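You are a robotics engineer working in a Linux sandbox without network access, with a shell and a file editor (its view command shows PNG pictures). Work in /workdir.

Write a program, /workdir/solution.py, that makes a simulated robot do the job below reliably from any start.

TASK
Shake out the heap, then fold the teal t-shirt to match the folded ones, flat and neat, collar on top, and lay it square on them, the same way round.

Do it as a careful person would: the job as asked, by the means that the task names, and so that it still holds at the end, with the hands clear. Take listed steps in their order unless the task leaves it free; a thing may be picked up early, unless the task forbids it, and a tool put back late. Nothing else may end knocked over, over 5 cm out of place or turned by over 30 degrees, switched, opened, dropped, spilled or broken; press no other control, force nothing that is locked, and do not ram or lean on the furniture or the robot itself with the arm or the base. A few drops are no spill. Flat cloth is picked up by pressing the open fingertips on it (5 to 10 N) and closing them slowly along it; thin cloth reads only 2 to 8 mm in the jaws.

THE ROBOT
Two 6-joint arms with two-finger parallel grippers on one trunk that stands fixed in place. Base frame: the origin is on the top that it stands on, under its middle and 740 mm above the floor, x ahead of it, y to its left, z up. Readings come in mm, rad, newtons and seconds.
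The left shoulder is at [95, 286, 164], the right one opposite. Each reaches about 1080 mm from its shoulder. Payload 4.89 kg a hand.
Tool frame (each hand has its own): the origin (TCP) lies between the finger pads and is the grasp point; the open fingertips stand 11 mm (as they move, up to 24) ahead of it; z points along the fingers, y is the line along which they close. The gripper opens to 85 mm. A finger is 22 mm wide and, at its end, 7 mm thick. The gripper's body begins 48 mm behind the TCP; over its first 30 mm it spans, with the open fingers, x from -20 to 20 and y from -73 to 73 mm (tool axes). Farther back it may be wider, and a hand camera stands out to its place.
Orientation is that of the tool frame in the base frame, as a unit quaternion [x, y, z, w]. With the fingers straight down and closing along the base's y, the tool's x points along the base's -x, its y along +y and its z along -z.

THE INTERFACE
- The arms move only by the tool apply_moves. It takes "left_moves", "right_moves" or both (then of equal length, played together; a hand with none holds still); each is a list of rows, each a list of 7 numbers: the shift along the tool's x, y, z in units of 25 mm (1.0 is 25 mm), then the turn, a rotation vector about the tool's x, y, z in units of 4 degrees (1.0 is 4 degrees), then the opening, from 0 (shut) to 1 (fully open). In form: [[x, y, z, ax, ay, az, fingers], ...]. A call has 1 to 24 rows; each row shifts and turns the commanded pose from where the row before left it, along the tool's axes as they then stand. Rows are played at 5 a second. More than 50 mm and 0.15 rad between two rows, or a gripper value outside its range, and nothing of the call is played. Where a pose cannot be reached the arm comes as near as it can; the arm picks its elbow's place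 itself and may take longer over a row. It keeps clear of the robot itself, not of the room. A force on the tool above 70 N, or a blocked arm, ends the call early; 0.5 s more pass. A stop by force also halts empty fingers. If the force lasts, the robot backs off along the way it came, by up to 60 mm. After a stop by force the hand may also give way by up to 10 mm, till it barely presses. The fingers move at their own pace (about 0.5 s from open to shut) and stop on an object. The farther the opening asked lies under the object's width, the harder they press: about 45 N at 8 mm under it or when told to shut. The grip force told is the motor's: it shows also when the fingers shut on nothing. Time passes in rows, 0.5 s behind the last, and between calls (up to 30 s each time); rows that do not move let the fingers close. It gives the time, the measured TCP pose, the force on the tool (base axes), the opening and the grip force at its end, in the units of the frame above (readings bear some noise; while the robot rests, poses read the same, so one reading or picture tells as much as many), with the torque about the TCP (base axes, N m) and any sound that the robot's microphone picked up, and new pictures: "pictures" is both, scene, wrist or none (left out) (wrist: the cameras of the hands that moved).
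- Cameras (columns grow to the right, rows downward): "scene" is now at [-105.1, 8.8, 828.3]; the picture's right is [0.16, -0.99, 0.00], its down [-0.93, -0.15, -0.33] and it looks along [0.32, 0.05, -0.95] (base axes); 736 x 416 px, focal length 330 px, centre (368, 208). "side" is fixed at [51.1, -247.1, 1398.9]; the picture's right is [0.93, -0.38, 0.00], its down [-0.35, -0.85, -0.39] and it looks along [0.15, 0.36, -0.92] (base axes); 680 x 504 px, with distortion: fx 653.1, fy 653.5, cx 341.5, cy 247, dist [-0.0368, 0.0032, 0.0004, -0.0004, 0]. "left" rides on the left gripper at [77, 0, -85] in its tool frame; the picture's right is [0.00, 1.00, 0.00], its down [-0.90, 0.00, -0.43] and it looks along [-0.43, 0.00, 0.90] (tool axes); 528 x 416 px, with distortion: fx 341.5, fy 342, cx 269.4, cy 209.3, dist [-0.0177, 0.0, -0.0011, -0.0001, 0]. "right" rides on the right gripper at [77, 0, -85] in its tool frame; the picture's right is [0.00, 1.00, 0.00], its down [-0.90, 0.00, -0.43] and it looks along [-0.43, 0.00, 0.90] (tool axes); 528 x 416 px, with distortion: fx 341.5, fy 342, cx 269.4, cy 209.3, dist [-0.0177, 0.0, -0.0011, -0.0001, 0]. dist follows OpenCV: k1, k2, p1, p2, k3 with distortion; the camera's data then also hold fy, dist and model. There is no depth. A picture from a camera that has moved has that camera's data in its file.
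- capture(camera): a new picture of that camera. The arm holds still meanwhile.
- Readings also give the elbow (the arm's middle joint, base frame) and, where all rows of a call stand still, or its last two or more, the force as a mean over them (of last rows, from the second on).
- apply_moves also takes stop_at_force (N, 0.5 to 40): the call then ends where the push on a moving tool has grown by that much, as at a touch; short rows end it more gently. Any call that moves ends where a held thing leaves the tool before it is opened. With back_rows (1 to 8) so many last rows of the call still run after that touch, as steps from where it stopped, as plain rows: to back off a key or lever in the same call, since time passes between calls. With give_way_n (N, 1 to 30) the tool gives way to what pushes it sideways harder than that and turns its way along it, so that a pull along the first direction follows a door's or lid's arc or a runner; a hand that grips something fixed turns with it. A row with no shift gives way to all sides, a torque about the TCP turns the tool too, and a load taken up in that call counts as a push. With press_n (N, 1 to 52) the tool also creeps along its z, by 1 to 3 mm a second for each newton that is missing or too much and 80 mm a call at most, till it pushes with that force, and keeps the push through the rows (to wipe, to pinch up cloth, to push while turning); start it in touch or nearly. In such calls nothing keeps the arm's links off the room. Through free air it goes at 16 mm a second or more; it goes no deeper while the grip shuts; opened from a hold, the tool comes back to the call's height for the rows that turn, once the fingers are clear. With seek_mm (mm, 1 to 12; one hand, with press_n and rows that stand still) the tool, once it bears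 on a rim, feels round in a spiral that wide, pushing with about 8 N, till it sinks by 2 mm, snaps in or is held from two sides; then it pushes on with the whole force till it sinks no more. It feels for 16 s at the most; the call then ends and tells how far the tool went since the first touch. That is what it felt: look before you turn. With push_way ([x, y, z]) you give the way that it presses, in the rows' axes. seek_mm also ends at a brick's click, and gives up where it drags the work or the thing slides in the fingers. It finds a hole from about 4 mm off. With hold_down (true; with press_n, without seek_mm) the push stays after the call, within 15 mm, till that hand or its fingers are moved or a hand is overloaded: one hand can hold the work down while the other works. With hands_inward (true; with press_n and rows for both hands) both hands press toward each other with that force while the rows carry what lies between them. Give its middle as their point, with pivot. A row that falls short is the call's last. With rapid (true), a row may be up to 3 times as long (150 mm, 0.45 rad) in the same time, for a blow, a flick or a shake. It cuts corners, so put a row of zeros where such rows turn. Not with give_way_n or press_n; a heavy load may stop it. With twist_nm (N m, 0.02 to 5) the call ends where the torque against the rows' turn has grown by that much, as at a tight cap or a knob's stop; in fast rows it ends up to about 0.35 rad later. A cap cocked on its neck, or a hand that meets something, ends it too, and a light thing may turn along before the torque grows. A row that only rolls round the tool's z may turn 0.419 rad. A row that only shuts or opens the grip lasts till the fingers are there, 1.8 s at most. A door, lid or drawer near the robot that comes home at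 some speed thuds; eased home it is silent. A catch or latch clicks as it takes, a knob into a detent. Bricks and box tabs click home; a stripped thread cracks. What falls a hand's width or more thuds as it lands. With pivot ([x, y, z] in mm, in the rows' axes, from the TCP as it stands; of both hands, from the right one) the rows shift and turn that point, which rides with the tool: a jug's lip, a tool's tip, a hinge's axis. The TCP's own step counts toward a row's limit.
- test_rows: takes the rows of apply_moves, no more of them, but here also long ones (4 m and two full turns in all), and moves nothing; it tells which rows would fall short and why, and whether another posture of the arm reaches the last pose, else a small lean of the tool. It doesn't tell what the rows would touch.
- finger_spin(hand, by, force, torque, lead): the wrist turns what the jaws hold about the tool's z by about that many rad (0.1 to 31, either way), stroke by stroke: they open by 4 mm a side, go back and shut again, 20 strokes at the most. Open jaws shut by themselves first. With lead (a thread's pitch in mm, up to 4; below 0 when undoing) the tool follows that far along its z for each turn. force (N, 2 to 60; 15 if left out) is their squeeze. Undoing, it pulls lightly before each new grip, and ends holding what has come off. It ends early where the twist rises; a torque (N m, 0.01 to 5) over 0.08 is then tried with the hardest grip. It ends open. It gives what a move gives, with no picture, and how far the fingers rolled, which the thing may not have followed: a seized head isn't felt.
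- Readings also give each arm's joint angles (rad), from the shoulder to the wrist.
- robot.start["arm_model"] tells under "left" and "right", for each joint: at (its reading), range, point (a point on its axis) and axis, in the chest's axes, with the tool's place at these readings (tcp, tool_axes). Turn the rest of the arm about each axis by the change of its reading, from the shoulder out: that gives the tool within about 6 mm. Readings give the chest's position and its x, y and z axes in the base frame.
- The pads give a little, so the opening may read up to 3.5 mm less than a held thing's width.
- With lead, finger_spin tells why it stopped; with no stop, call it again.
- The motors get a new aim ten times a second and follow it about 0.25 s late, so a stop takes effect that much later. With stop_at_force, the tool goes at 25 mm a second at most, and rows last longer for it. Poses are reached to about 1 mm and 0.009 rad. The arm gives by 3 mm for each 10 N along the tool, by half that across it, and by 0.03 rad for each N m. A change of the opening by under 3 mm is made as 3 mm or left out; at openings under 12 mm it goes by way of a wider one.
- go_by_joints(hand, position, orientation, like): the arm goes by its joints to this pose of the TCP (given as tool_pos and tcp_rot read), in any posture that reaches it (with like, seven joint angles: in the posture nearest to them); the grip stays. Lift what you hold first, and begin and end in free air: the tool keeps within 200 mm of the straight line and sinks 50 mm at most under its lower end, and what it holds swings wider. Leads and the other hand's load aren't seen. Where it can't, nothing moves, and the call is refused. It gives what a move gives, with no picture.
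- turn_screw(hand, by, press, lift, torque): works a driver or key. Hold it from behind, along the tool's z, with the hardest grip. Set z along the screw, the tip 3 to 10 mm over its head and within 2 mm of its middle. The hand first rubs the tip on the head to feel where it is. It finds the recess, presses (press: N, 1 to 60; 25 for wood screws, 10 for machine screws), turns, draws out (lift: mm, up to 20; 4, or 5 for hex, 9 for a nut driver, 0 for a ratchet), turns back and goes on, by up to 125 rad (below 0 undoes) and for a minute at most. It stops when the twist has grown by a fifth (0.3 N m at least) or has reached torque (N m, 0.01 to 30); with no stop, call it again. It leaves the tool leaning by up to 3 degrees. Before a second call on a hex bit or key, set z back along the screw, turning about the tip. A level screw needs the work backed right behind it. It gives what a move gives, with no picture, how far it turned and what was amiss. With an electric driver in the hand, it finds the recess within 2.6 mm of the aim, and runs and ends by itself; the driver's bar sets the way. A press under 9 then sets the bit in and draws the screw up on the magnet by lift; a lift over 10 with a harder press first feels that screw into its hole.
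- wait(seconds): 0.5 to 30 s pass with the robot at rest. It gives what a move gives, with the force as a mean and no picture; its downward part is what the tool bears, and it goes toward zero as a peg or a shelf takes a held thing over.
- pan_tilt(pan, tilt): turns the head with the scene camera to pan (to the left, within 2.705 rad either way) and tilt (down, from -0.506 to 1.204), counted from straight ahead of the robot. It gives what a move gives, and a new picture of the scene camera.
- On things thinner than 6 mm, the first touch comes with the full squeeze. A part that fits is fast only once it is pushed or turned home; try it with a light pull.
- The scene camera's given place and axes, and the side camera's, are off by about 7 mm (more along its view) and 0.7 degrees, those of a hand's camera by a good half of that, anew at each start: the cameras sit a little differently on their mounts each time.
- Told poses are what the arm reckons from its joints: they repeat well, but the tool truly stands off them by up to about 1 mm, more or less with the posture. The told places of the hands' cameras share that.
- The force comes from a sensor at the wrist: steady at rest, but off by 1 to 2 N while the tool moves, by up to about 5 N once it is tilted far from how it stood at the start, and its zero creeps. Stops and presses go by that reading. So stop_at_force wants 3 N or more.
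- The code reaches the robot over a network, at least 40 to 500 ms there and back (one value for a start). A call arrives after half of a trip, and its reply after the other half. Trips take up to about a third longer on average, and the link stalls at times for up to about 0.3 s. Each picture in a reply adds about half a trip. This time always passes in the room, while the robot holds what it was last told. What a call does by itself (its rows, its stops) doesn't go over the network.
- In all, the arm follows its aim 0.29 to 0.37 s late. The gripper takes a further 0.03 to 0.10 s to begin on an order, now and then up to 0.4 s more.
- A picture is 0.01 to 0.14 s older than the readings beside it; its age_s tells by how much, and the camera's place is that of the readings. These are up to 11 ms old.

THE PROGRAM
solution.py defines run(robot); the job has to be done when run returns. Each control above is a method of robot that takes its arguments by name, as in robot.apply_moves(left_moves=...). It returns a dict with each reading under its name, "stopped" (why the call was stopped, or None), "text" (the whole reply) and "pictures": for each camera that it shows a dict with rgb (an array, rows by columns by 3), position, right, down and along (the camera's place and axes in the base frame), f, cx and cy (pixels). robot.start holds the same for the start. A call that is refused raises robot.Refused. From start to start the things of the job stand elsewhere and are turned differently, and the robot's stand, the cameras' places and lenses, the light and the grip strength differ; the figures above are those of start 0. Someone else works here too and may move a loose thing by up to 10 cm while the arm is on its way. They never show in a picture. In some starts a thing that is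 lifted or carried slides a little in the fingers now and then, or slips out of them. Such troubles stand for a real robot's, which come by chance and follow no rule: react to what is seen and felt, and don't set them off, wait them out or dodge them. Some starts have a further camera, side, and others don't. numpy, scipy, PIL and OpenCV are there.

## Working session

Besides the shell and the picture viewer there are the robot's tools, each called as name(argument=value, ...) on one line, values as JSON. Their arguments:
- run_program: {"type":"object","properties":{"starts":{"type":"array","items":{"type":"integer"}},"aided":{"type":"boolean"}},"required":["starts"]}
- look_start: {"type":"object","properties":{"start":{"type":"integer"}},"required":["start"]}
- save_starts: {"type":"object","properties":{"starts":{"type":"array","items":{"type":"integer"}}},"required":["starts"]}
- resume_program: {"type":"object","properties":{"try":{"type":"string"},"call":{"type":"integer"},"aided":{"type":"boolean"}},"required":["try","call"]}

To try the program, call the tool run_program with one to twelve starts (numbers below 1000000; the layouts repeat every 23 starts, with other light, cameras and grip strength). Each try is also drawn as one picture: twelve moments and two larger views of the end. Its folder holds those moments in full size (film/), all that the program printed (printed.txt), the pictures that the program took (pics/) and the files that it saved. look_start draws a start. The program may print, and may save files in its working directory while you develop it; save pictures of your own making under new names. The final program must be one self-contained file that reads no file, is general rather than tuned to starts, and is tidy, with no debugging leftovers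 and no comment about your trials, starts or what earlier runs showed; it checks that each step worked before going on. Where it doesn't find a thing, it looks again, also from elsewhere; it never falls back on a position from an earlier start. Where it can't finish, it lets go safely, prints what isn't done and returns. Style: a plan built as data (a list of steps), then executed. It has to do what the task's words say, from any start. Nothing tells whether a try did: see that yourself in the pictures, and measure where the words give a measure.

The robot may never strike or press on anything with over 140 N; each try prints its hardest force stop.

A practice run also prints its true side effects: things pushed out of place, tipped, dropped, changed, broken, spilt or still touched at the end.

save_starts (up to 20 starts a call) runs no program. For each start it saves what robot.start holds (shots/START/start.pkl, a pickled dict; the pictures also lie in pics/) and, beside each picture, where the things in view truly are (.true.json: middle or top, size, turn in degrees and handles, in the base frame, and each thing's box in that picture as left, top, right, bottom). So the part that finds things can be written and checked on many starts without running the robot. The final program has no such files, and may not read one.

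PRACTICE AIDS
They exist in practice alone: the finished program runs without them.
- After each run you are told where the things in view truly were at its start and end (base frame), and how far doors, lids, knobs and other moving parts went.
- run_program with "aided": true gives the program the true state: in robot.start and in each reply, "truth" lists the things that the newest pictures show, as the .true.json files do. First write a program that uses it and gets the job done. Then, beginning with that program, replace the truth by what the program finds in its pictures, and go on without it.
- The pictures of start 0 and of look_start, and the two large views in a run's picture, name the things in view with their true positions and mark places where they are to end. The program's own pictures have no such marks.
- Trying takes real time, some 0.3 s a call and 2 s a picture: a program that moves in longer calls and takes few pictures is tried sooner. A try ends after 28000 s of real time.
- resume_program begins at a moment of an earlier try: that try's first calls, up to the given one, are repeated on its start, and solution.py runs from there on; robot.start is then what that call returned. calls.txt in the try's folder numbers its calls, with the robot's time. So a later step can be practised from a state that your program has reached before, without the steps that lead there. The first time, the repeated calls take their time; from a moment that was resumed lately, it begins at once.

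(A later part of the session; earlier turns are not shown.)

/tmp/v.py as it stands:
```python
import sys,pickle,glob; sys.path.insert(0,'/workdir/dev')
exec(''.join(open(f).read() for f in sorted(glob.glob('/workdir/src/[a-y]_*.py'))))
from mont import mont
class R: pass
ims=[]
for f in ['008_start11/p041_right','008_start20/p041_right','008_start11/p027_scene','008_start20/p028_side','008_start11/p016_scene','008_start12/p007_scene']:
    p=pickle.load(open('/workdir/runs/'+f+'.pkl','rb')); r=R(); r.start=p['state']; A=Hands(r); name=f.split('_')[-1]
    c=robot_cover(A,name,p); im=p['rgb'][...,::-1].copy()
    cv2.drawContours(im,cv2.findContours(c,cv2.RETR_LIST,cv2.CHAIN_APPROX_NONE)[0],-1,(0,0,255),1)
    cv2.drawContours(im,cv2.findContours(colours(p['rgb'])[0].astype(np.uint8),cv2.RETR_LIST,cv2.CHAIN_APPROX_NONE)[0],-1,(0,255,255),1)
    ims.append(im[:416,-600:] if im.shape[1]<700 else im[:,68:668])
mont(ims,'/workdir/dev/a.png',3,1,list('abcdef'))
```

```bash
cd /workdir && cat src/a_kin.py src/b_move.py
```

```text
import collections
import contextlib
import itertools

import cv2
import numpy as np
from scipy import ndimage, optimize
from scipy.spatial.transform import Rotation

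# ---------------------------------------------------------------- geometry

HANDS = ("left", "right")
OTHER = {"left": "right", "right": "left"}
SIDE = {"left": 1.0, "right": -1.0}
UP = np.array([0.0, 0.0, 1.0])


def unit(v):
    v = np.asarray(v, float)
    return v / np.maximum(np.linalg.norm(v, axis=-1, keepdims=True), 1e-9)


def norm(v):
    return np.linalg.norm(v, axis=-1)


def heading(angle):
    return np.array([np.cos(angle), np.sin(angle)])


def bearing(v):
    return float(np.arctan2(v[1], v[0]))


def perp(v):
    return np.array([-v[1], v[0]])


def wrap(angle):
    return (angle + np.pi) % (2 * np.pi) - np.pi


def at(xy, z):
    return np.array([xy[0], xy[1], z], float)


def spin(vector):
    return Rotation.from_rotvec(vector).as_matrix()


def fingers_down(yaw, lean=0.0, toward=0.0):
    """Tool axes with the camera on the side opposite to yaw, the fingers leaning toward a bearing."""
    upright = spin(UP * yaw) @ np.diag([-1.0, 1.0, -1.0])
    return spin(lean * np.array([np.sin(toward), -np.cos(toward), 0.0])) @ upright


# ---------------------------------------------------------------- the arms' model

UPPER_ARM, FOREARM, WRIST_OFFSET, WRIST_LINK, TOOL_LENGTH = 425.0, 392.0, 134.0, 100.0, 242.0
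SHOULDER = {hand: np.array([60.0, 420.0 * SIDE[hand], 164.0]) for hand in HANDS}
JOINT_LOW = np.array([-2.82, -1.52, 0.035, -1.01, -2.82, -2.91])
JOINT_HIGH = np.array([2.82, 1.81, 2.83, 4.62, 2.82, 2.91])
LINK_RADII = np.array([68, 62, 52, 62, 45, 46, 46, 46, 36, 24, 33], float)
WARY_RADII = LINK_RADII + 8 + 30 * np.isin(np.arange(11), (1, 2))
MAST = (np.array([[0, 0, 0], [40, 0, 165], [0, 0, 170], [-130, -30, 830]], float),
        np.array([[0, 0, 160], [-70, 0, 165], [-120, 0, 780], [-130, 30, 830]], float),
        np.array([42, 36, 24, 65], float))


def arm_plane(hand, yaw):
    zero = np.zeros_like(yaw)
    ahead = np.stack([np.cos(yaw), np.sin(yaw), zero], -1)
    return ahead, SIDE[hand] * np.stack([np.sin(yaw), -np.cos(yaw), zero], -1)


def forward(hand, q):
    """Tool places, tool axes and link capsules for rows of six joint angles."""
    q = np.atleast_2d(q)
    ahead, inward = arm_plane(hand, -SIDE[hand] * q[:, 0])

    def tilted(angle):
        return np.sin(angle)[:, None] * ahead + np.cos(angle)[:, None] * UP

    base = SHOULDER[hand] + 0 * ahead
    elbow = base + UPPER_ARM * tilted(q[:, 1])
    wrist1 = elbow + FOREARM * tilted(q[:, 1] + q[:, 2])
    pitch = q[:, 1] + q[:, 2] - q[:, 3]
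    link = tilted(pitch + np.pi / 2)
    wrist2 = wrist1 + WRIST_OFFSET * inward
    wrist3 = wrist2 + WRIST_LINK * link
    z = -np.sin(q[:, 4:5]) * tilted(pitch) + np.cos(q[:, 4:5]) * inward
    roll = -SIDE[hand] * q[:, 5:6]
    x = -np.cos(roll) * link - np.sin(roll) * np.cross(z, link)
    y = np.cross(z, x)
    tcp = wrist3 + TOOL_LENGTH * z
    ends = [(base * [1, 1, 0], base + 30 * UP), (base, base + 150 * inward),
            (base + 138 * inward, elbow + 138 * inward), (elbow + 153 * inward, elbow + 7 * inward),
            (elbow + 7 * inward, wrist1 + 7 * inward), (wrist1 - 10 * inward, wrist2),
            (wrist2 - 15 * link, wrist3), (wrist3 - 15 * z, tcp - 115 * z),
            (tcp - 45 * y - 58 * z, tcp + 45 * y - 58 * z), (tcp + 30 * x - 120 * z, tcp + 78 * x - 90 * z),
            (tcp - 50 * z, tcp + 8 * z)]
    links = (np.stack([a for a, _ in ends], 1), np.stack([b for _, b in ends], 1), LINK_RADII)
    return tcp, np.stack([x, y, z], -1), links


def inverse(hand, places, axes):
    """Joint angles (elbow up, wrist unflipped) for tool poses; NaN where out of reach."""
    places, axes = np.reshape(places, (-1, 3)), np.reshape(axes, (-1, 3, 3))
    side, z = SIDE[hand], axes[:, :, 2]
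    w = places - TOOL_LENGTH * z - SHOULDER[hand]
    with np.errstate(invalid="ignore"):
        yaw = np.arctan2(w[:, 1], w[:, 0]) + side * np.arcsin(WRIST_OFFSET / norm(w[:, :2]))
        ahead, inward = arm_plane(hand, yaw)
        swing = np.arccos(np.clip((z * inward).sum(1), -1, 1))
        pitch = np.arctan2(-(z * ahead).sum(1), -z[:, 2])
        link = np.cos(pitch)[:, None] * ahead - np.sin(pitch)[:, None] * UP
        out = (w * ahead).sum(1) - WRIST_LINK * np.cos(pitch)
        high = w[:, 2] + WRIST_LINK * np.sin(pitch)
        elbow = np.arccos((out ** 2 + high ** 2 - UPPER_ARM ** 2 - FOREARM ** 2) / (2 * UPPER_ARM * FOREARM))
        lift = np.arctan2(out, high) - np.arctan2(FOREARM * np.sin(elbow), UPPER_ARM + FOREARM * np.cos(elbow))
        x = axes[:, :, 0]
        roll = np.arctan2(-(x * np.cross(z, link)).sum(1), -(x * link).sum(1))
    return np.stack([-side * yaw, lift, elbow, lift + elbow - pitch, swing, -side * roll], 1)


def links_at(hand, q):
    return forward(hand, np.nan_to_num(q))[2]


def part(links, index):
    return links[0][..., index, :], links[1][..., index, :], links[2][index]


def gap(first, second):
    """Least distance between two sets of capsules, for each row of poses."""
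    p, d1 = first[0][..., :, None, :], (first[1] - first[0])[..., :, None, :]
    q, d2 = second[0][..., None, :, :], (second[1] - second[0])[..., None, :, :]
    r = p - q

    def dot(u, v):
        return np.einsum("...i,...i->...", u, v)

    a, e, b, c, f = dot(d1, d1) + 1e-6, dot(d2, d2) + 1e-6, dot(d1, d2), dot(d1, r), dot(d2, r)
    s = np.clip((b * f - c * e) / np.maximum(a * e - b * b, 1e-6), 0, 1)
    t = np.clip((b * s + f) / e, 0, 1)
    s = np.clip((b * t - c) / a, 0, 1)
    apart = norm(r + s[..., None] * d1 - t[..., None] * d2) - first[2][:, None] - second[2][None, :]
    return apart.min((-1, -2))


def own_room(hand, q):
    """Room (mm) that an arm has to the mast, itself, the table and its joints' ends; below 0 it has none."""
    q = np.atleast_2d(q)
    valid = np.isfinite(q).all(1)
    q = np.where(valid[:, None], q, 0.0)
    links = links_at(hand, q)
    lowest = np.minimum(links[0][:, 3:10, 2], links[1][:, 3:10, 2]) - LINK_RADII[3:10]
    joints = np.minimum(q - JOINT_LOW, JOINT_HIGH - q).min(1)
    wrist = (links[1][:, 6] - SHOULDER[hand]) * [1, 1, 0]
    wrist_out = np.copysign(norm(wrist), (wrist * arm_plane(hand, -SIDE[hand] * q[:, 0])[0]).sum(1))
    room = np.min([gap(part(links, slice(2, 11)), MAST) - 6,
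                   gap(part(links, slice(5, 11)), part(links, slice(0, 3))) - 14,
                   gap(part(links, slice(8, 10)), part(links, slice(1, 3))) - 36,
                   gap(part(links, slice(8, 11)), part(links, slice(4, 5))),
                   lowest[:, :4].min(1) - 50, lowest[:, 4:].min(1) + 30, wrist_out - WRIST_OFFSET - 12,
                   400 * (joints - 0.04), 300 * (q[:, 2] - 0.25), 200 * (np.sin(q[:, 4]) - 0.25)], 0)
    return np.where(valid, room, -1e3)


def room_between(first, second):
    """Room (mm) between the links of the two arms, less the margin that the robot keeps."""
    return gap((*first[:2], WARY_RADII), (*second[:2], WARY_RADII))


# ---------------------------------------------------------------- moving

ROW_MM, ROW_RAD, ROWS_A_CALL = 48.0, 0.145, 24
LEAST_ROOM = 8.0


class Trouble(Exception):
    """A step did not work out; the plan goes on from what is seen then."""


def blend(start, end, shares):
    """Poses on the straight way between two poses."""
    turn = Rotation.from_matrix(start[1].T @ end[1]).as_rotvec()
    shares = np.asarray(shares, float)[:, None]
    return start[0] + shares * (end[0] - start[0]), start[1] @ spin(shares * turn)


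def steps_of(track):
    places, axes = track
    turns = Rotation.from_matrix(np.swapaxes(axes[:-1], 1, 2) @ axes[1:]).as_rotvec()
    return np.einsum("nji,nj->ni", axes[:-1], np.diff(places, axis=0)), turns


def through(poses, samples=12):
    """A finely sampled track through poses, straight from each to the next."""
    shares = np.arange(1, samples + 1) / samples
    legs = [blend(a, b, shares) for a, b in zip(poses, poses[1:])]
    return (np.concatenate([[poses[0][0]]] + [leg[0] for leg in legs]),
            np.concatenate([[poses[0][1]]] + [leg[1] for leg in legs]))


def paced(tracks, row_mm, row_rad):
    """The tracks cut into rows that take each hand no faster than asked."""
    effort = 1e-6
    for track in tracks.values():
        shifts, turns = steps_of(track)
        effort = np.maximum(effort, np.maximum(norm(shifts) / row_mm, norm(turns) / row_rad))
    time = np.concatenate([[0], np.cumsum(effort)])
    marks = np.interp(np.linspace(0, time[-1], int(np.ceil(time[-1])) + 1), time, np.arange(len(time)))
    index = np.minimum(marks.astype(int), len(time) - 2)
    share = (marks - index)[:, None]
    result = {}
    for hand, (places, axes) in tracks.items():
        turns = steps_of((places, axes))[1][index]
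        result[hand] = (places[index] + share * (places[index + 1] - places[index]), axes[index] @ spin(share * turns))
    return result


class Arms:
    """Both arms: readings, checked moves and pictures."""

    def __init__(self, robot):
        self.robot, self.now = robot, robot.start
        self.opening = {hand: 0.0 if self.width(hand) < 20 else min(1.0, self.width(hand) / 85) for hand in HANDS}
        self.dice = np.random.default_rng(0)
        self.keep_off = None

    def place(self, hand):
        return np.array(self.now[hand + "_tool_pos"], float)

    def axes(self, hand):
        return Rotation.from_quat(self.now[hand + "_tcp_rot"]).as_matrix()

    def pose(self, hand):
        return self.place(hand), self.axes(hand)

    def joints(self, hand):
        return np.delete(np.array(self.now[hand + "_joint angles"], float), 2)

    def width(self, hand):
        return self.now[hand + "_width"]

    def force(self, hand):
        return np.array(self.now[hand + "_ft_force"], float)

    def call(self, control, **arguments):
        try:
            self.now = {**self.now, **getattr(self.robot, control)(**arguments)}
        except self.robot.Refused as refusal:
            raise Trouble(f"{control} was refused: {refusal}")
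        return self.now

    def picture(self, camera):
        return self.call("capture", camera=camera)["pictures"][camera]

    def room(self, joint_tracks):
        """Least room along joint tracks; an arm without one stands still."""
        q = {hand: np.atleast_2d(joint_tracks.get(hand, self.joints(hand))) for hand in HANDS}
        room = room_between(*(links_at(hand, q[hand]) for hand in HANDS))
        for hand, track in joint_tracks.items():
            room = np.minimum(room, own_room(hand, track))
            if len(q[hand]) > 1 and not np.abs(np.diff(q[hand], axis=0)).max() < 2.0:
                return -1e3
        if len(room) > 2 and room[0] > -100:
            room = room + max(0.0, 2 * LEAST_ROOM - room[0]) * np.linspace(1, 0, len(room))
        return float(room.min())

    def track_room(self, tracks):
        return self.room({hand: inverse(hand, *track) for hand, track in tracks.items()})

    def play(self, tracks, opening=None, speed=240.0, rest=0, **options):
        """Plays tracks that begin at the hands' present poses, at a speed in mm a second."""
        pace = speed / 5
        self.opening.update(opening or {})
        if pace > ROW_MM:
            options["rapid"] = True
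        for _ in range(7):
            tracks, rows = paced(tracks, pace, ROW_RAD * max(1.0, pace / ROW_MM)), {}
            for hand, track in tracks.items():
                shifts, turns = steps_of(track)
                steps = np.vstack([np.hstack([shifts / 25, np.degrees(turns) / 4]), np.zeros((rest, 6))])[:ROWS_A_CALL]
                rows[hand] = np.hstack([steps, np.full((len(steps), 1), self.opening[hand])])
            stopped = self.send(rows, **options)
            if stopped and "stop_at_force" not in options:
                raise Trouble(stopped)
            misses = np.max([norm(places - self.place(hand)) + 50 * norm(axes - self.axes(hand)).max(1)
                             for hand, (places, axes) in tracks.items()], 0)
            if stopped or misses[-1] < (6 if len(misses) > ROWS_A_CALL + 1 else 15):
                return
            reached = int(np.argmin(misses))
            if reached == 0 or misses[reached] > 45:
                break
            onward = min(reached + (1 if reached == ROWS_A_CALL else 2), len(misses) - 1)
            tracks = self.lines({hand: list(zip(*track))[onward:] for hand, track in tracks.items()})
        raise Trouble("an arm fell short")

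    def send(self, rows, **options):
        self.call("apply_moves", **{hand + "_moves": np.asarray(rows[hand], float).tolist() for hand in rows}, **options)
        self.opening.update({hand: float(rows[hand][-1][6]) for hand in rows})
        return self.now["stopped"]

    def lines(self, ways):
        return {hand: through([self.pose(hand)] + list(poses)) for hand, poses in ways.items()}

    def go(self, ways, **options):
        """Takes each hand straight through its list of poses."""
        tracks = self.lines(ways)
        if self.track_room(tracks) < -8:
            raise Trouble("no room for the arms on this way")
        self.play(tracks, **options)

    def shift(self, offsets, **options):
        self.go({hand: [(self.place(hand) + offset, self.axes(hand))] for hand, offset in offsets.items()}, **options)

    def grip(self, openings, rows=1, **options):
        return self.send({hand: [[0] * 6 + [opening]] * rows for hand, opening in openings.items()}, **options)

    def free_way(self, goals, floor, keep_off=None):
        """Joint tracks to the goal poses, with the tools above a floor and clear of the capsules keep_off."""
        ends = {hand: (self.joints(hand), inverse(hand, *goal)[0]) for hand, goal in goals.items()}
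        if not all(np.isfinite(end).all() for _, end in ends.values()):
            raise Trouble("a pose is out of reach")
        share = np.linspace(0, 1, 25)[:, None]
        best = (-1e9, None)
        for attempt in range(600):
            tracks, room = {}, 1e3
            for hand, (start, end) in ends.items():
                reach = min(attempt, 60) / 60 * np.array([0.7, 0.5, 0.6, 0.6, 0.5, 0.0])
                timing = share ** np.exp(self.dice.normal() * min(attempt, 20) / 40)
                tracks[hand] = start + timing * (end - start) + np.sin(np.pi * share) * self.dice.normal(size=6) * reach
                places, _, links = forward(hand, tracks[hand])
                limit = np.minimum(floor, np.minimum(places[0, 2] + norm(places[:, :2] - places[0, :2]),
                                                     places[-1, 2] + norm(places[:, :2] - places[-1, :2])))
                room = min(room, (places[:, 2] - limit).min() + 32)
                if keep_off is not None:
                    off = gap(part(links, slice(3, 11)), keep_off)
                    room = min(room, off.min() + max(0.0, 25 - min(off[0], off[-1])))
            if room > best[0]:
                room = min(room, self.room(tracks))
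            if room > best[0]:
                best = (room, tracks)
            if best[0] > 20 - attempt / 5 and best[0] > 0:
                return best[1]
        raise Trouble("no free way for the arms")

    def travel(self, goals, floor=120.0, keep_off=None, speed=500.0, **options):
        """Takes the hands to poses by a free way in joint space."""
        tracks = {}
        for hand, q in self.free_way(goals, floor, keep_off or self.keep_off).items():
            places, axes, _ = forward(hand, q)
            places[0], axes[0] = self.pose(hand)
            tracks[hand] = (places, axes)
        self.play(tracks, speed=speed, **options)
```

```bash
cd /workdir && cat src/d_see.py src/e_shape.py src/g_site.py src/h_cloth.py
```

```text
# ---------------------------------------------------------------- seeing

CELL = 2.0
GRID_X, GRID_Y = np.arange(-300.0, 1000.0, CELL), np.arange(-800.0, 800.0, CELL)
GRID = np.stack(np.meshgrid(GRID_X, GRID_Y, indexing="ij"), -1)
CORNER = GRID[0, 0]


def project(camera, points):
    """Pixels of points in the base frame; far outside the picture for what the camera cannot see."""
    offset = np.asarray(points, float) - camera["position"]
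    depth = offset @ np.asarray(camera["along"])
    x, y = (offset @ np.asarray(camera[axis]) / np.maximum(depth, 1.0) for axis in ("right", "down"))
    k1, k2, p1, p2, k3 = camera.get("dist", [0.0] * 5)
    r2 = x * x + y * y
    radial = 1 + r2 * (k1 + r2 * (k2 + r2 * k3))
    pixels = np.stack([camera["f"] * (x * radial + 2 * p1 * x * y + p2 * (r2 + 2 * x * x)) + camera["cx"],
                       camera.get("fy", camera["f"]) * (y * radial + p1 * (r2 + 2 * y * y) + 2 * p2 * x * y)
                       + camera["cy"]], -1)
    return np.where(((depth < 1) | (r2 > 4))[..., None], -1e4, pixels)


def colours(rgb):
    """Masks of teal cloth, purple print and wood, by ratios that brightness does not change."""
    smooth = cv2.GaussianBlur(rgb.astype(np.float32), (0, 0), 0.8) + 6
    green, blue = np.log(smooth[..., 1] / smooth[..., 0]), np.log(smooth[..., 2] / smooth[..., 1])
    return ((green > 0.14) & (green - 1.3 * blue > 0.27), (blue > 0.28) & (green < -0.05),
            (green < -0.1) & (blue < -0.2) & (blue < green + 0.12))


def disc(radius):
    return cv2.getStructuringElement(cv2.MORPH_ELLIPSE, (2 * int(round(radius / CELL)) + 1,) * 2)


def grown(mask, radius):
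    change = cv2.dilate if radius > 0 else cv2.erode
    return change(mask.astype(np.uint8), disc(abs(radius))) > 0


def area(mask):
    return float(mask.sum()) * CELL ** 2


def blobs(mask):
    """The connected parts of a mask, largest first."""
    count, labels, stats, _ = cv2.connectedComponentsWithStats(mask.astype(np.uint8), connectivity=4)
    return [labels == 1 + k for k in np.argsort(-stats[1:, cv2.CC_STAT_AREA])[:6]]


def sample(grid, points):
    cells = (np.asarray(points, float)[..., :2] - CORNER) / CELL
    return ndimage.map_coordinates(np.asarray(grid, np.float32), np.moveaxis(np.atleast_2d(cells), -1, 0), order=1,
                                   mode="nearest").reshape(cells.shape[:-1])


def filled(polygon):
    cells = np.round((np.asarray(polygon) - CORNER)[:, ::-1] / CELL * 8).astype(np.int32)
    return cv2.fillPoly(np.zeros(GRID.shape[:2], np.uint8), [cells], 1, shift=3) > 0


def depth_in(mask):
    """Signed distance to a mask's edge, positive inside."""
    inside, outside = (cv2.distanceTransform(m.astype(np.uint8), cv2.DIST_L2, 5) for m in (mask, ~mask))
    return CELL * np.where(mask, inside - 0.5, 0.5 - outside)


def resampled(line, step):
    run = np.concatenate([[0], np.cumsum(norm(np.diff(line, axis=0)))])
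    marks = np.linspace(0, run[-1], max(2, int(round(run[-1] / step)) + 1))
    return np.stack([np.interp(marks, run, line[:, k]) for k in range(2)], 1)


def outline(mask, step=CELL):
    """The outer edge of a mask, counter-clockwise seen from above, in even steps."""
    found = max(cv2.findContours(mask.astype(np.uint8), cv2.RETR_EXTERNAL, cv2.CHAIN_APPROX_NONE)[0], key=len)
    line = ndimage.gaussian_filter1d(found[:, 0, ::-1] * CELL + CORNER, 1.2, axis=0, mode="wrap")
    if (line[:, 0] * np.roll(line[:, 1], -1) - line[:, 1] * np.roll(line[:, 0], -1)).sum() < 0:
        line = line[::-1]
    return resampled(np.vstack([line, line[:1]]), step)[:-1]


def robot_cover(arms, name, camera):
    """The pixels of a picture that the robot itself may hide."""
    cover = np.zeros(camera["rgb"].shape[:2], np.uint8)
    bodies = [part(MAST, slice(0, 3))]
    for hand in HANDS:
        links = part(links_at(hand, arms.joints(hand)), slice(0, 7 if hand == name else 10))
        bodies.append((links[0][0], links[1][0], links[2]))
        for side in (-1, 1):
            inner = arms.width(hand) / 2 - 1
            finger = [(x * half, side * y, z) for x in (-1, 1) for half, z, reach in ((12, 25 - inner / 3.2, 12), (16, -55, 34))
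                      for y in (inner, inner + reach)]
            pixels = project(camera, arms.place(hand) + np.array(finger) @ arms.axes(hand).T)
            if (pixels > -1e4).all():
                cv2.fillConvexPoly(cover, cv2.convexHull(pixels.astype(np.int32)), 1)
    for starts, ends, radii in bodies:
        for start, end, radius in zip(starts, ends, radii):
            balls = np.linspace(start, end, int(norm(end - start) / 12) + 2)
            depths = (balls - camera["position"]) @ np.asarray(camera["along"])
            for pixel, depth, far in zip(project(camera, balls), depths, norm(balls - camera["position"])):
                if pixel[0] > -1e4 and far > 2.2 * radius + 60:
                    cv2.circle(cover, tuple(int(v) for v in pixel), int(camera["f"] * (radius + 2) * far / depth ** 2), 1, -1)
    return cover


class View:
    """A picture laid onto a level plane."""

    def __init__(self, camera, cover, height):
        self.camera, self.cover, self.height = camera, cover, height
        self.eye = np.asarray(camera["position"], float)
        pixels = project(camera, np.dstack([GRID, np.full(GRID.shape[:2], height)])).astype(np.float32)
        self.rgb = cv2.remap(camera["rgb"], pixels, None, cv2.INTER_LINEAR)
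        self.seen = cv2.remap(1 - cover, pixels, None, cv2.INTER_NEAREST) > 0
        self.teal, self.purple, self.wood = (mask & self.seen for mask in colours(self.rgb))

    def level(self, height):
        return View(self.camera, self.cover, height)

    def hide(self, points):
        """Takes what lies behind the body with these corner points as not seen."""
        cast = self.eye + (points - self.eye) * ((self.eye[2] - self.height) / (self.eye[2] - points[:, 2]))[:, None]
        self.seen = self.seen & ~filled(cv2.convexHull(cast[:, :2].astype(np.float32))[:, 0])
        self.teal, self.purple, self.wood = (mask & self.seen for mask in (self.teal, self.purple, self.wood))
        return self

    def add(self, other):
        """Fills in from another view what this one does not show."""
        for name in ("teal", "purple", "wood", "seen"):
            setattr(self, name, np.where(self.seen, getattr(self, name), getattr(other, name)))


class Eyes(Hands):
    """Looks at places on the table with the cameras."""

    def __init__(self, robot):
        super().__init__(robot)
        self.mounts = {}
        for hand in HANDS:
            camera, (place, axes) = robot.start["pictures"][hand], self.pose(hand)
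            self.mounts[hand] = {**camera, "position": axes.T @ (camera["position"] - place),
                                 **{axis: axes.T @ camera[axis] for axis in ("right", "down", "along")}}

    def view(self, name, height=4.0):
        camera = self.picture(name)
        return View(camera, robot_cover(self, name, camera), height)

    def head_view(self, target, height=4.0):
        toward = np.asarray(target, float) - self.robot.start["pictures"]["scene"]["position"]
        tilt = min(1.2, np.arctan2(-toward[2], norm(toward[:2])))
        camera = self.call("pan_tilt", pan=0.5 * bearing(toward), tilt=float(tilt))["pictures"]["scene"]
        return View(camera, robot_cover(self, "scene", camera), height)

    def lookouts(self, hand, points, other_q, keep_off):
        """Poses from which a hand's camera sees the points past the arms, and their costs."""
        mount, count = self.mounts[hand], 2500
        middle = (points.min(0) + points.max(0)) / 2
        eyes = middle + self.dice.uniform([-130, -130, 300], [130, 130, 680], (count, 3))
        along = unit(middle + self.dice.uniform(-150, 150, (count, 3)) * [1, 1, 0] - eyes)
        right = unit(np.cross(along, np.c_[heading(self.dice.uniform(-np.pi, np.pi, count)).T, np.zeros(count)]))
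        axes = np.stack([right, np.cross(along, right), along], -1) @ np.array([mount[k] for k in ("right", "down", "along")])
        axes = Rotation.from_matrix(axes).as_matrix()
        places = eyes - axes @ mount["position"]
        u, v = np.moveaxis(project(mount, (points - places[:, None]) @ axes), -1, 0)
        rows, columns = mount["rgb"].shape[:2]
        tip_u, tip_v = project(mount, [13, 38, 14])
        hidden = (v > tip_v - 6) & (abs(u - mount["cx"]) > tip_u - mount["cx"] - 6)
        cost = 20 * (hidden | (u < 6) | (v < 6) | (u > columns - 6) | (v > rows - 6)).mean(1)
        cost += (eyes[:, 2] - middle[2]) / 500 + 3 * norm((eyes - middle)[:, :2]) / (eyes[:, 2] - middle[2])
        best = np.argsort(cost)[:400]
        places, axes, eyes, cost = places[best], axes[best], eyes[best], cost[best]
        q = inverse(hand, places, axes)
        links, others = links_at(hand, q), links_at(OTHER[hand], other_q)
        room = np.minimum(own_room(hand, q), room_between(links, others))
        if keep_off is not None:
            room = np.minimum(room, gap(part(links, slice(3, 11)), keep_off))
        cost += shortfall(room) + 0.08 * np.nan_to_num(norm(q - self.joints(hand)))
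        for point in points:
            ray = (eyes[:, None], point[None, None], np.zeros(1))
            cost += 20 / len(points) * (np.min([gap(ray, part(links, slice(0, 7))), gap(ray, others), gap(ray, MAST)], 0) < 0)
        return places, axes, cost

    def look(self, points, height=4.0, hands=HANDS, keep_off=None):
        """A view of points on the table from above, by one of the given hands; these end open."""
        points, options = np.c_[points, np.full(len(points), height)], []
        for hand in hands:
            resting = {OTHER[hand]: REST[OTHER[hand]]} if OTHER[hand] in hands else {}
            other_q = inverse(OTHER[hand], *REST[OTHER[hand]]) if resting else self.joints(OTHER[hand])
            places, axes, cost = self.lookouts(hand, points, other_q, keep_off or self.keep_off)
            options += [(cost[k], hand, {hand: (places[k], axes[k]), **resting}) for k in np.argsort(cost)[:4]]
        for _, hand, goals in sorted(options, key=lambda option: option[0]):
            try:
                self.travel(goals, keep_off=keep_off, opening=dict.fromkeys(hands, 1.0), rest=1)
                return self.view(hand, height)
            except Trouble:
                continue
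        raise Trouble("no place to look from")


# ---------------------------------------------------------------- the shirt's shape

# Half of the flat shirt's edge as (along, across) in mm, from the back of the neck to the hem.
HALF_EDGE = np.array([[218, 0], [222, 30], [234, 52], [214, 100], [194, 147], [174, 190], [122, 262],
                      [42, 213], [48, 173], [-100, 172], [-240, 171], [-240, 0]], float)
EDGE = np.vstack([HALF_EDGE, HALF_EDGE[-2:0:-1] * [1, -1]])


class Frame:
    """A place and a direction on the table; its points are (along, across)."""

    def __init__(self, origin, angle):
        self.origin, self.angle = np.asarray(origin, float)[:2], float(angle)
        self.axes = np.array([heading(angle), perp(heading(angle))])

    def __call__(self, points):
        return self.origin + np.asarray(points, float) @ self.axes

    def local(self, points):
        return (np.asarray(points, float)[..., :2] - self.origin) @ self.axes.T


def fit_edge(depth, model, frame, scale=8.0):
    """The frame near the given one that puts the model's points on a mask's edge, and their misses."""
    def misses(guess):
        return sample(depth, Frame(guess[:2], guess[2] / 200)(model))

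    best = optimize.least_squares(misses, [*frame.origin, 200 * frame.angle], loss="cauchy", f_scale=scale,
                                  diff_step=None, x_scale=10.0, max_nfev=40)
    return Frame(best.x[:2], best.x[2] / 200), best.fun


def fit_box(line, frame):
    """The rectangle that an outline follows, as its frame and half sizes, and how far each point lies outside it."""
    def misses(guess):
        return (abs(Frame(guess[:2], guess[2] / 200).local(line)) - guess[3:]).max(1)

    low, high = np.percentile(frame.local(line), [8, 92], axis=0)
    best = optimize.least_squares(misses, [*frame((low + high) / 2), 200 * frame.angle, *(high - low) / 2], loss="soft_l1", f_scale=4.0)
    return Frame(best.x[:2], best.x[2] / 200), best.x[3:], best.fun


# ---------------------------------------------------------------- the table and the pile

PILE_HALF, PILE_TOP = np.array([122.0, 107.0]), 50.0
BOARD_HALF = np.array([150.0, 128.0])
PRINT_AT, COLLAR_AT = 35.0, -105.0
CORNERS = np.array([[1, 1], [-1, 1], [-1, -1], [1, -1]], float)


def rim(half, step=40.0):
    return resampled(CORNERS[[0, 1, 2, 3, 0]] * half, step)[:-1]


def solid(view):
    """Cloth with its print, without specks."""
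    return grown(grown(ndimage.binary_fill_holes(grown(view.teal | view.purple, 4)), -8), 4)


def find_table(view):
    """Signed distance to the edge of the wooden top that the robot stands on."""
    near = view.wood & (norm(GRID) < 330)
    if area(near) < 2e4:
        raise Trouble("the table is not seen")
    ratios = np.diff(np.log(cv2.GaussianBlur(view.rgb.astype(np.float32), (0, 0), 1.5) + 6), axis=-1)
    like = grown(grown(view.seen & (norm(ratios - np.median(ratios[near], axis=0)) < 0.13), -5), 5)
    top = max(blobs(like | grown(solid(view), 20)), key=lambda blob: area(blob & near))
    return depth_in(filled(cv2.boxPoints(cv2.minAreaRect(GRID[top & like].astype(np.float32)))))


def find_pile(view):
    """The frame of the pile, its first axis from the collar to the fold, or None."""
    cloth, best = solid(view), (0.7, None)
    inside = np.vstack([rim(PILE_HALF - 18), rim(PILE_HALF / 2)])
    inner, outer = cloth + 0.6 * ~view.seen, (view.seen & ~cloth) + 0.6 * ~view.seen
    for mark in blobs(grown(grown(view.purple, 5), -5)):
        for angle in np.radians(np.arange(0, 360, 4)) if area(mark) > 1500 else ():
            frame = Frame(GRID[mark].mean(0) - PRINT_AT * heading(angle), angle)
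            score = sample(inner, frame(inside)).mean() * sample(outer, frame(rim(PILE_HALF + 24))).mean()
            if score > best[0]:
                best = (score, frame)
    return best[1]


def hull(mask):
    return filled(cv2.convexHull(GRID[mask].astype(np.float32))[:, 0])


def measure_pile(view):
    """The pile's frame from a close view, or None."""
    rough = find_pile(view)
    if rough is None:
        return None
    cloth = blobs(solid(view) & filled(rough(CORNERS * (PILE_HALF + 20))))[0]
    frame, misses = fit_edge(depth_in(hull(cloth)), rim(PILE_HALF - 3, 8.0), rough)
    return frame if np.median(np.abs(misses)) < 8 else None


POSTS = np.array([[0, 0], [40, 0], SHOULDER["left"][:2], SHOULDER["right"][:2]])
POST_RADII = np.array([42.0, 30.0, 70.0, 70.0])


class Site:
    """The table with what stands on it, as distances from each of its points."""

    def __init__(self, table, pile):
        self.table, self.pile = table, pile
        self.posts = (norm(GRID[:, :, None] - POSTS) - POST_RADII).min(-1)
        self.board = -depth_in(filled(pile(CORNERS * BOARD_HALF)))
        self.free = np.min([table, self.posts, self.board], 0)
        self.pile_box = np.array([at(corner, z) for corner in pile(CORNERS * (PILE_HALF + 9)) for z in (8, PILE_TOP)])
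        rods = [[at(pile([end, across]), 15) for across in (-70, 0, 70)] for end in (-85, 85)]
        self.pile_rods = (np.array(rods[0]), np.array(rods[1]), np.full(3, 42.0))

    def bears(self, origin):
        """Whether the board could stand at another origin."""
        edge = Frame(origin, self.pile.angle)(rim(BOARD_HALF, 25))
        return sample(self.table, edge).min() > -25 and sample(self.posts, edge).min() > min(20, sample(self.posts, self.pile(rim(BOARD_HALF, 25))).min() - 8)

    def pinch_turns(self, point, yaw, turns=(0.0,)):
        """Those turns of a pinch with which both fingers come down on the free table."""
        return [turn for turn in turns if sample(self.free, point + np.outer([-25, 25], perp(heading(yaw + turn)))).min() > 8]

    def plan(self, ways, turns=None, hands=None, idle=PARKED):
        return plan_ways(ways, turns, hands, self.pile_rods, idle)


# ---------------------------------------------------------------- reading the shirt

# The print as (along, across) from the gem's middle, which lies GEM_AT up from the shirt's middle.
GEM = np.array([[37, 33], [6, 52], [-52, 0], [6, -52], [37, -33]], float)
LETTERS = np.stack(np.meshgrid([-72.0, -68.0, -64.0], np.arange(-68.0, 69.0, 4)), -1).reshape(-1, 2)
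GEM_AT = 89.0


def find_print(view, cloth):
    """The shirt's frame as its print tells it, or None where no whole gem shows."""
    ink = grown(cloth, -3) & view.seen & ~view.teal
    gems = [blob for blob in blobs(grown(grown(ink, -8), 8)) if area(blob & view.purple) > 1500]
    if not gems or not 3500 < area(gems[0]) < 9000:
        return None
    middle, depth, letters = GRID[gems[0]].mean(0), depth_in(gems[0]), ink & ~grown(gems[0], 4)
    edge = resampled(np.vstack([GEM, GEM[:1]]), 5)
    frames = [Frame(middle, angle) for angle in np.radians(np.arange(0, 360, 3))]
    best = min(frames, key=lambda frame: np.abs(sample(depth, frame(edge))).mean() - 8 * sample(letters, frame(LETTERS)).mean())
    return Frame(best([-GEM_AT, 0]), best.angle)


def bends(line, reach=24.0):
    """How sharply an outline turns at each of its points; corners that stand out count above 0."""
    step = int(reach / CELL)
    ahead, behind = (np.roll(line, -step, 0) - line) @ [1, 1j], (line - np.roll(line, step, 0)) @ [1, 1j]
    return np.angle(ahead / behind)


def stretches(line, arcs):
    """For each point of an outline, the points that far along it, as complex numbers about their middle."""
    around = (line @ [1, 1j])[(np.arange(len(line))[:, None] + (arcs / CELL).astype(int)) % len(line)]
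    return around - around.mean(1, keepdims=True)


def laid_over(around, half, arcs):
    """How far each stretch of an outline lies off a symmetric piece of edge that is turned to fit it."""
    half = resampled(np.asarray(half, float), 1.0)[abs(arcs)]
    model = half[:, 0] + 1j * np.sign(arcs) * half[:, 1]
    model -= model.mean()
    turn = around @ model.conj()
    return around * (turn / abs(turn)).conj()[:, None] - model


def find_neck(line, expected=None):
    """The index of the neck's middle on an outline, and how far (mm) the outline there is from a collar's and shoulders'."""
    arcs, misfit = np.arange(-126, 127, 6), np.inf
    around, weights = stretches(line, arcs), np.where(abs(arcs) < 80, 2.0, 1.0)
    weights = np.sqrt(weights / weights.sum())
    hinges = np.c_[arcs ** 0, arcs, np.maximum(0, arcs - 55), np.maximum(0, -arcs - 55)] * weights[:, None]
    for dip, width in itertools.product((0.7, 1.1), (0.9, 1.0, 1.1)):
        half = HALF_EDGE[:7] * [1, width]
        half[:2, 0] = half[2, 0] + dip * (half[:2, 0] - half[2, 0])
        off = laid_over(around, half, arcs).real
        detail = off * weights - (off * weights) @ hinges @ np.linalg.pinv(hinges)
        misfit = np.minimum(misfit, norm(detail) + 0.3 * np.sqrt((off ** 2).mean(1)))
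    if expected is not None:
        misfit = misfit - 1.0 + np.maximum(0, norm(line - expected) - 30) / 15
    return int(np.argmin(misfit)), float(misfit.min())


def find_hem(line, facing):
    """How far (mm) an outline is from a hem between two square corners, the index of its middle, and its half length.

    A hem that faces the given way is the likelier one."""
    found, likely = [], 3 * unit(np.roll(line, -50, 0) - np.roll(line, 50, 0)) @ perp(heading(facing))
    for half in (146, 154, 162, 170):
        arcs = np.arange(-half - 80, half + 81, 6)
        misfit = np.sqrt((abs(laid_over(stretches(line, arcs), [[0, 0], [0, half], [-90, half]], arcs)) ** 2).mean(1)) - likely
        found.append((float(misfit.min()), int(np.argmin(misfit)), half))
    return min(found)


def creases(view, mask):
    """The share of a mask's inside that lies in the shade of folds and wrinkles."""
    light = np.log(view.rgb[..., 1] + 6.0)
    shade = cv2.GaussianBlur(light, (0, 0), 6.0) - cv2.GaussianBlur(light, (0, 0), 1.2)
    inside = grown(mask & view.teal, -14)
    return area(inside & (shade > 0.09)) / max(area(inside), 1.0)
```

```bash
cd /workdir && cat /tmp/q65.py; cat /tmp/q63.py; cat /tmp/q57.py; cat dev/v.py; cat dev/mk.sh; ls /tmp/places*.pkl | wc -l
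```

```text
exec(open('/workdir/dev/lib.py').read())
import time
for st in map(int,sys.argv[1:]):
    fs=sorted(glob.glob(f'runs/026_start{st}/p*.pkl')); p=next(p for p in (pickle.load(open(f,'rb')) for f in fs) if 'check_flat' in p['names'])
    bed=Frame(p['frames']['bed'][:2],p['frames']['bed'][2]); site=Site(find_table(load(fs[0],0.)),Frame(p['pile'][:2],p['pile'][2])); hands=hands_for(bed)
    print(st,bed.origin,round(np.degrees(bed.angle)))
    for half in (130,145,160,171,185,200):
        w=bed_ways(bed,np.full(2,bed.angle+np.pi/2),half)
        print('  ',half,round(site.plan(w,[EITHER_WAY]*2,hands)[0],1),round(site.plan(w,[(0,.35,-.35,np.pi,np.pi+.35,np.pi-.35)]*2,hands)[0],1),'single',[round(site.plan([x[k:k+1]*2 for x in w],[EITHER_WAY]*2,hands)[0]/2,1) for k in range(len(w[0]))],flush=True)
# robustness of the folds to where the shirt really lands
exec(open('/workdir/dev/lib.py').read())
import os,time
for n in map(int,sys.argv[1:]):
    f=f'/tmp/places{n}.pkl'; v,table,pile=site_of(n); j=Job.__new__(Job); j.site=Site(table,pile); t=time.time()
    if os.path.exists(f): P=pickle.load(open(f,'rb'))
    else:
        site=next((site for site in roomy_sites(j.site)[:4] if j.choose_places(site)),None)
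        if site is None: print(n,'NO PLACE'); continue
        P=[(x.origin,x.angle) for x in(site.pile,j.lane,j.bed,j.trail)]; pickle.dump(P,open(f,'wb'))
    aside,lane,bed,trail=[Frame(*x) for x in P]; site=j.site=Site(table,aside); out='%2d bed %s %d t%d'%(n,bed.origin,np.degrees(bed.angle),time.time()-t)
    for a,c,r in((18,18,2.5),(18,-18,-2.5),(-18,18,-2.5),(-18,-18,2.5)):
        sh=j.shirt=Frame(bed([a,c]),bed.angle+np.radians(r))
        w=View.__new__(View); m=filled(sh(EDGE)); w.teal=m; w.wood=~m; w.purple=m&False; w.seen=norm(GRID)<900; s=Sight(w,m); out+=' |'
        for side in(-1,1):
            o=j.fold_grips(s,side); out+=' '+next((str(i)+'s'*(len(g)<2) for i,g in enumerate(o) if site.plan(*side_ways(sh,side,g))[1]),'X')
        out+=' h%.0f'%plan_half_fold(site,sh,both_sides([-232.,106.]),230)[0]+' s%.0f'%plan_stack(site,Frame(sh([3,0]),sh.angle))[0]
    print(out,flush=True)
# offline feasibility of the main takes on every layout
exec(open('/workdir/dev/lib.py').read())
import time,os
def moved(s,src,dst):
    pts=src(dst.local(GRID)); v=View.__new__(View)
    for k in('teal','purple','wood','seen'): setattr(v,k,sample(getattr(s.view,k),pts)>.5)
    v.rgb=s.view.rgb
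    return Sight(v,sample(s.cloth,pts)>.5)
want={'neckD':['023_139#54','023_143#184','023_148#76'],'neckU':['023_147#195','023_152#166','023_141#185'],'hem':['023_139#241','023_148#60'],'flat':['023_140#89']}
ST={k:(s,d) for k,s,d in states('|'.join(x+'$' for v in want.values() for x in v))}
for n in map(int,sys.argv[1:]):
    f=f'/tmp/places{n}.pkl'; v,table,pile=site_of(n); j=Job.__new__(Job); j.site=Site(table,pile); t=time.time()
    if os.path.exists(f): P=pickle.load(open(f,'rb'))
    else:
        site=next((site for site in roomy_sites(j.site)[:4] if j.choose_places(site)),None)
        if site is None: print(n,'NO PLACE'); continue
        P=[(x.origin,x.angle) for x in(site.pile,j.lane,j.bed,j.trail)]; pickle.dump(P,open(f,'wb'))
    aside,j.lane,j.bed,j.trail=[Frame(*x) for x in P]; j.site=Site(table,aside); j.lowest=j.lane.angle; j.lays=0; j.arcs=LAY_ARCS; rev=bool(reversal(j.bed))
    out='%2d aside %s lane %s %d bed %s %d t%d |'%(n,pile.local(aside.origin).round(),j.lane.origin,np.degrees(j.lane.angle),j.bed.origin,np.degrees(j.bed.angle),time.time()-t)
    def first(takes,frame,ways):
        for i,take in enumerate(takes):
            r=plan_lift(j.site,take,frame,ways)
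            if r: return str(i)+('L' if r[0] else '')
            if i>4: break
        return 'X'
    out+=' lay'
    for k in want['neckU' if rev else 'neckD']:
        s,d=ST[k]; s=moved(s,d['lane'],j.lane); j.hung=Hung('hem',None,170,j.lane,None); nk=find_neck(s.line,s.line[j.far_peak(s)])[0]
        out+=' '+first(j.shoulder_takes(s,nk,LAY_ARCS),j.bed,shoulder_ways)
    s,d=ST[want['neckD' if rev else 'neckU'][0]]; s=moved(s,d['lane'],j.lane); nk=find_neck(s.line,s.line[j.far_peak(s)])[0]
    out+=' wide '+first((t for _,t in j.wide_takes(s,nk)),j.lane,lane_ways)+' hem'
    for k in want['hem']:
        s,d=ST[k]; s=moved(s,d['lane'],j.lane)
        for up in(True,False):
            j.hung=Hung('shoulders',up,250,j.lane,None); out+=' '+first((t for _,t in j.hem_takes(s)),j.lane,lane_ways)
    v=View.__new__(View); m=filled(j.bed(EDGE)); v.teal=m; v.wood=~m; v.purple=m&False; v.seen=norm(GRID)<900; s=Sight(v,m); nk=int(np.argmin(norm(s.line-j.bed(HALF_EDGE[0]))))
    out+=' retake '+first(j.shoulder_takes(s,nk,LAY_ARCS),j.bed,shoulder_ways)+' '+first(j.shoulder_takes(s,nk,NARROW_ARCS),j.bed,shoulder_ways)
    j.lowest=j.bed.angle+np.pi; j.hung=Hung('shoulders',False,170,j.bed,None); out+=' bedhem '+first((t for _,t in j.hem_takes(s)),j.lane,lane_ways)+' bedwide '+first((t for _,t in j.wide_takes(s,nk)),j.lane,lane_ways)
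    j.shirt=j.bed; out+=' folds'
    for side in(-1,1):
        options=j.fold_grips(s,side)
        out+=' '+next((str(i)+str(np.round(g).astype(int).tolist()) for i,g in enumerate(options) if j.site.plan(*side_ways(j.bed,side,g))[1]),'X')
    print(out,flush=True)
TIME_LIMIT = 900.0
#!/bin/bash
cd /workdir; cat src/[a-y]_*.py dev/dbg.py "$@" dev/tail.py > solution.py; python3 -m py_compile solution.py && date
23
```

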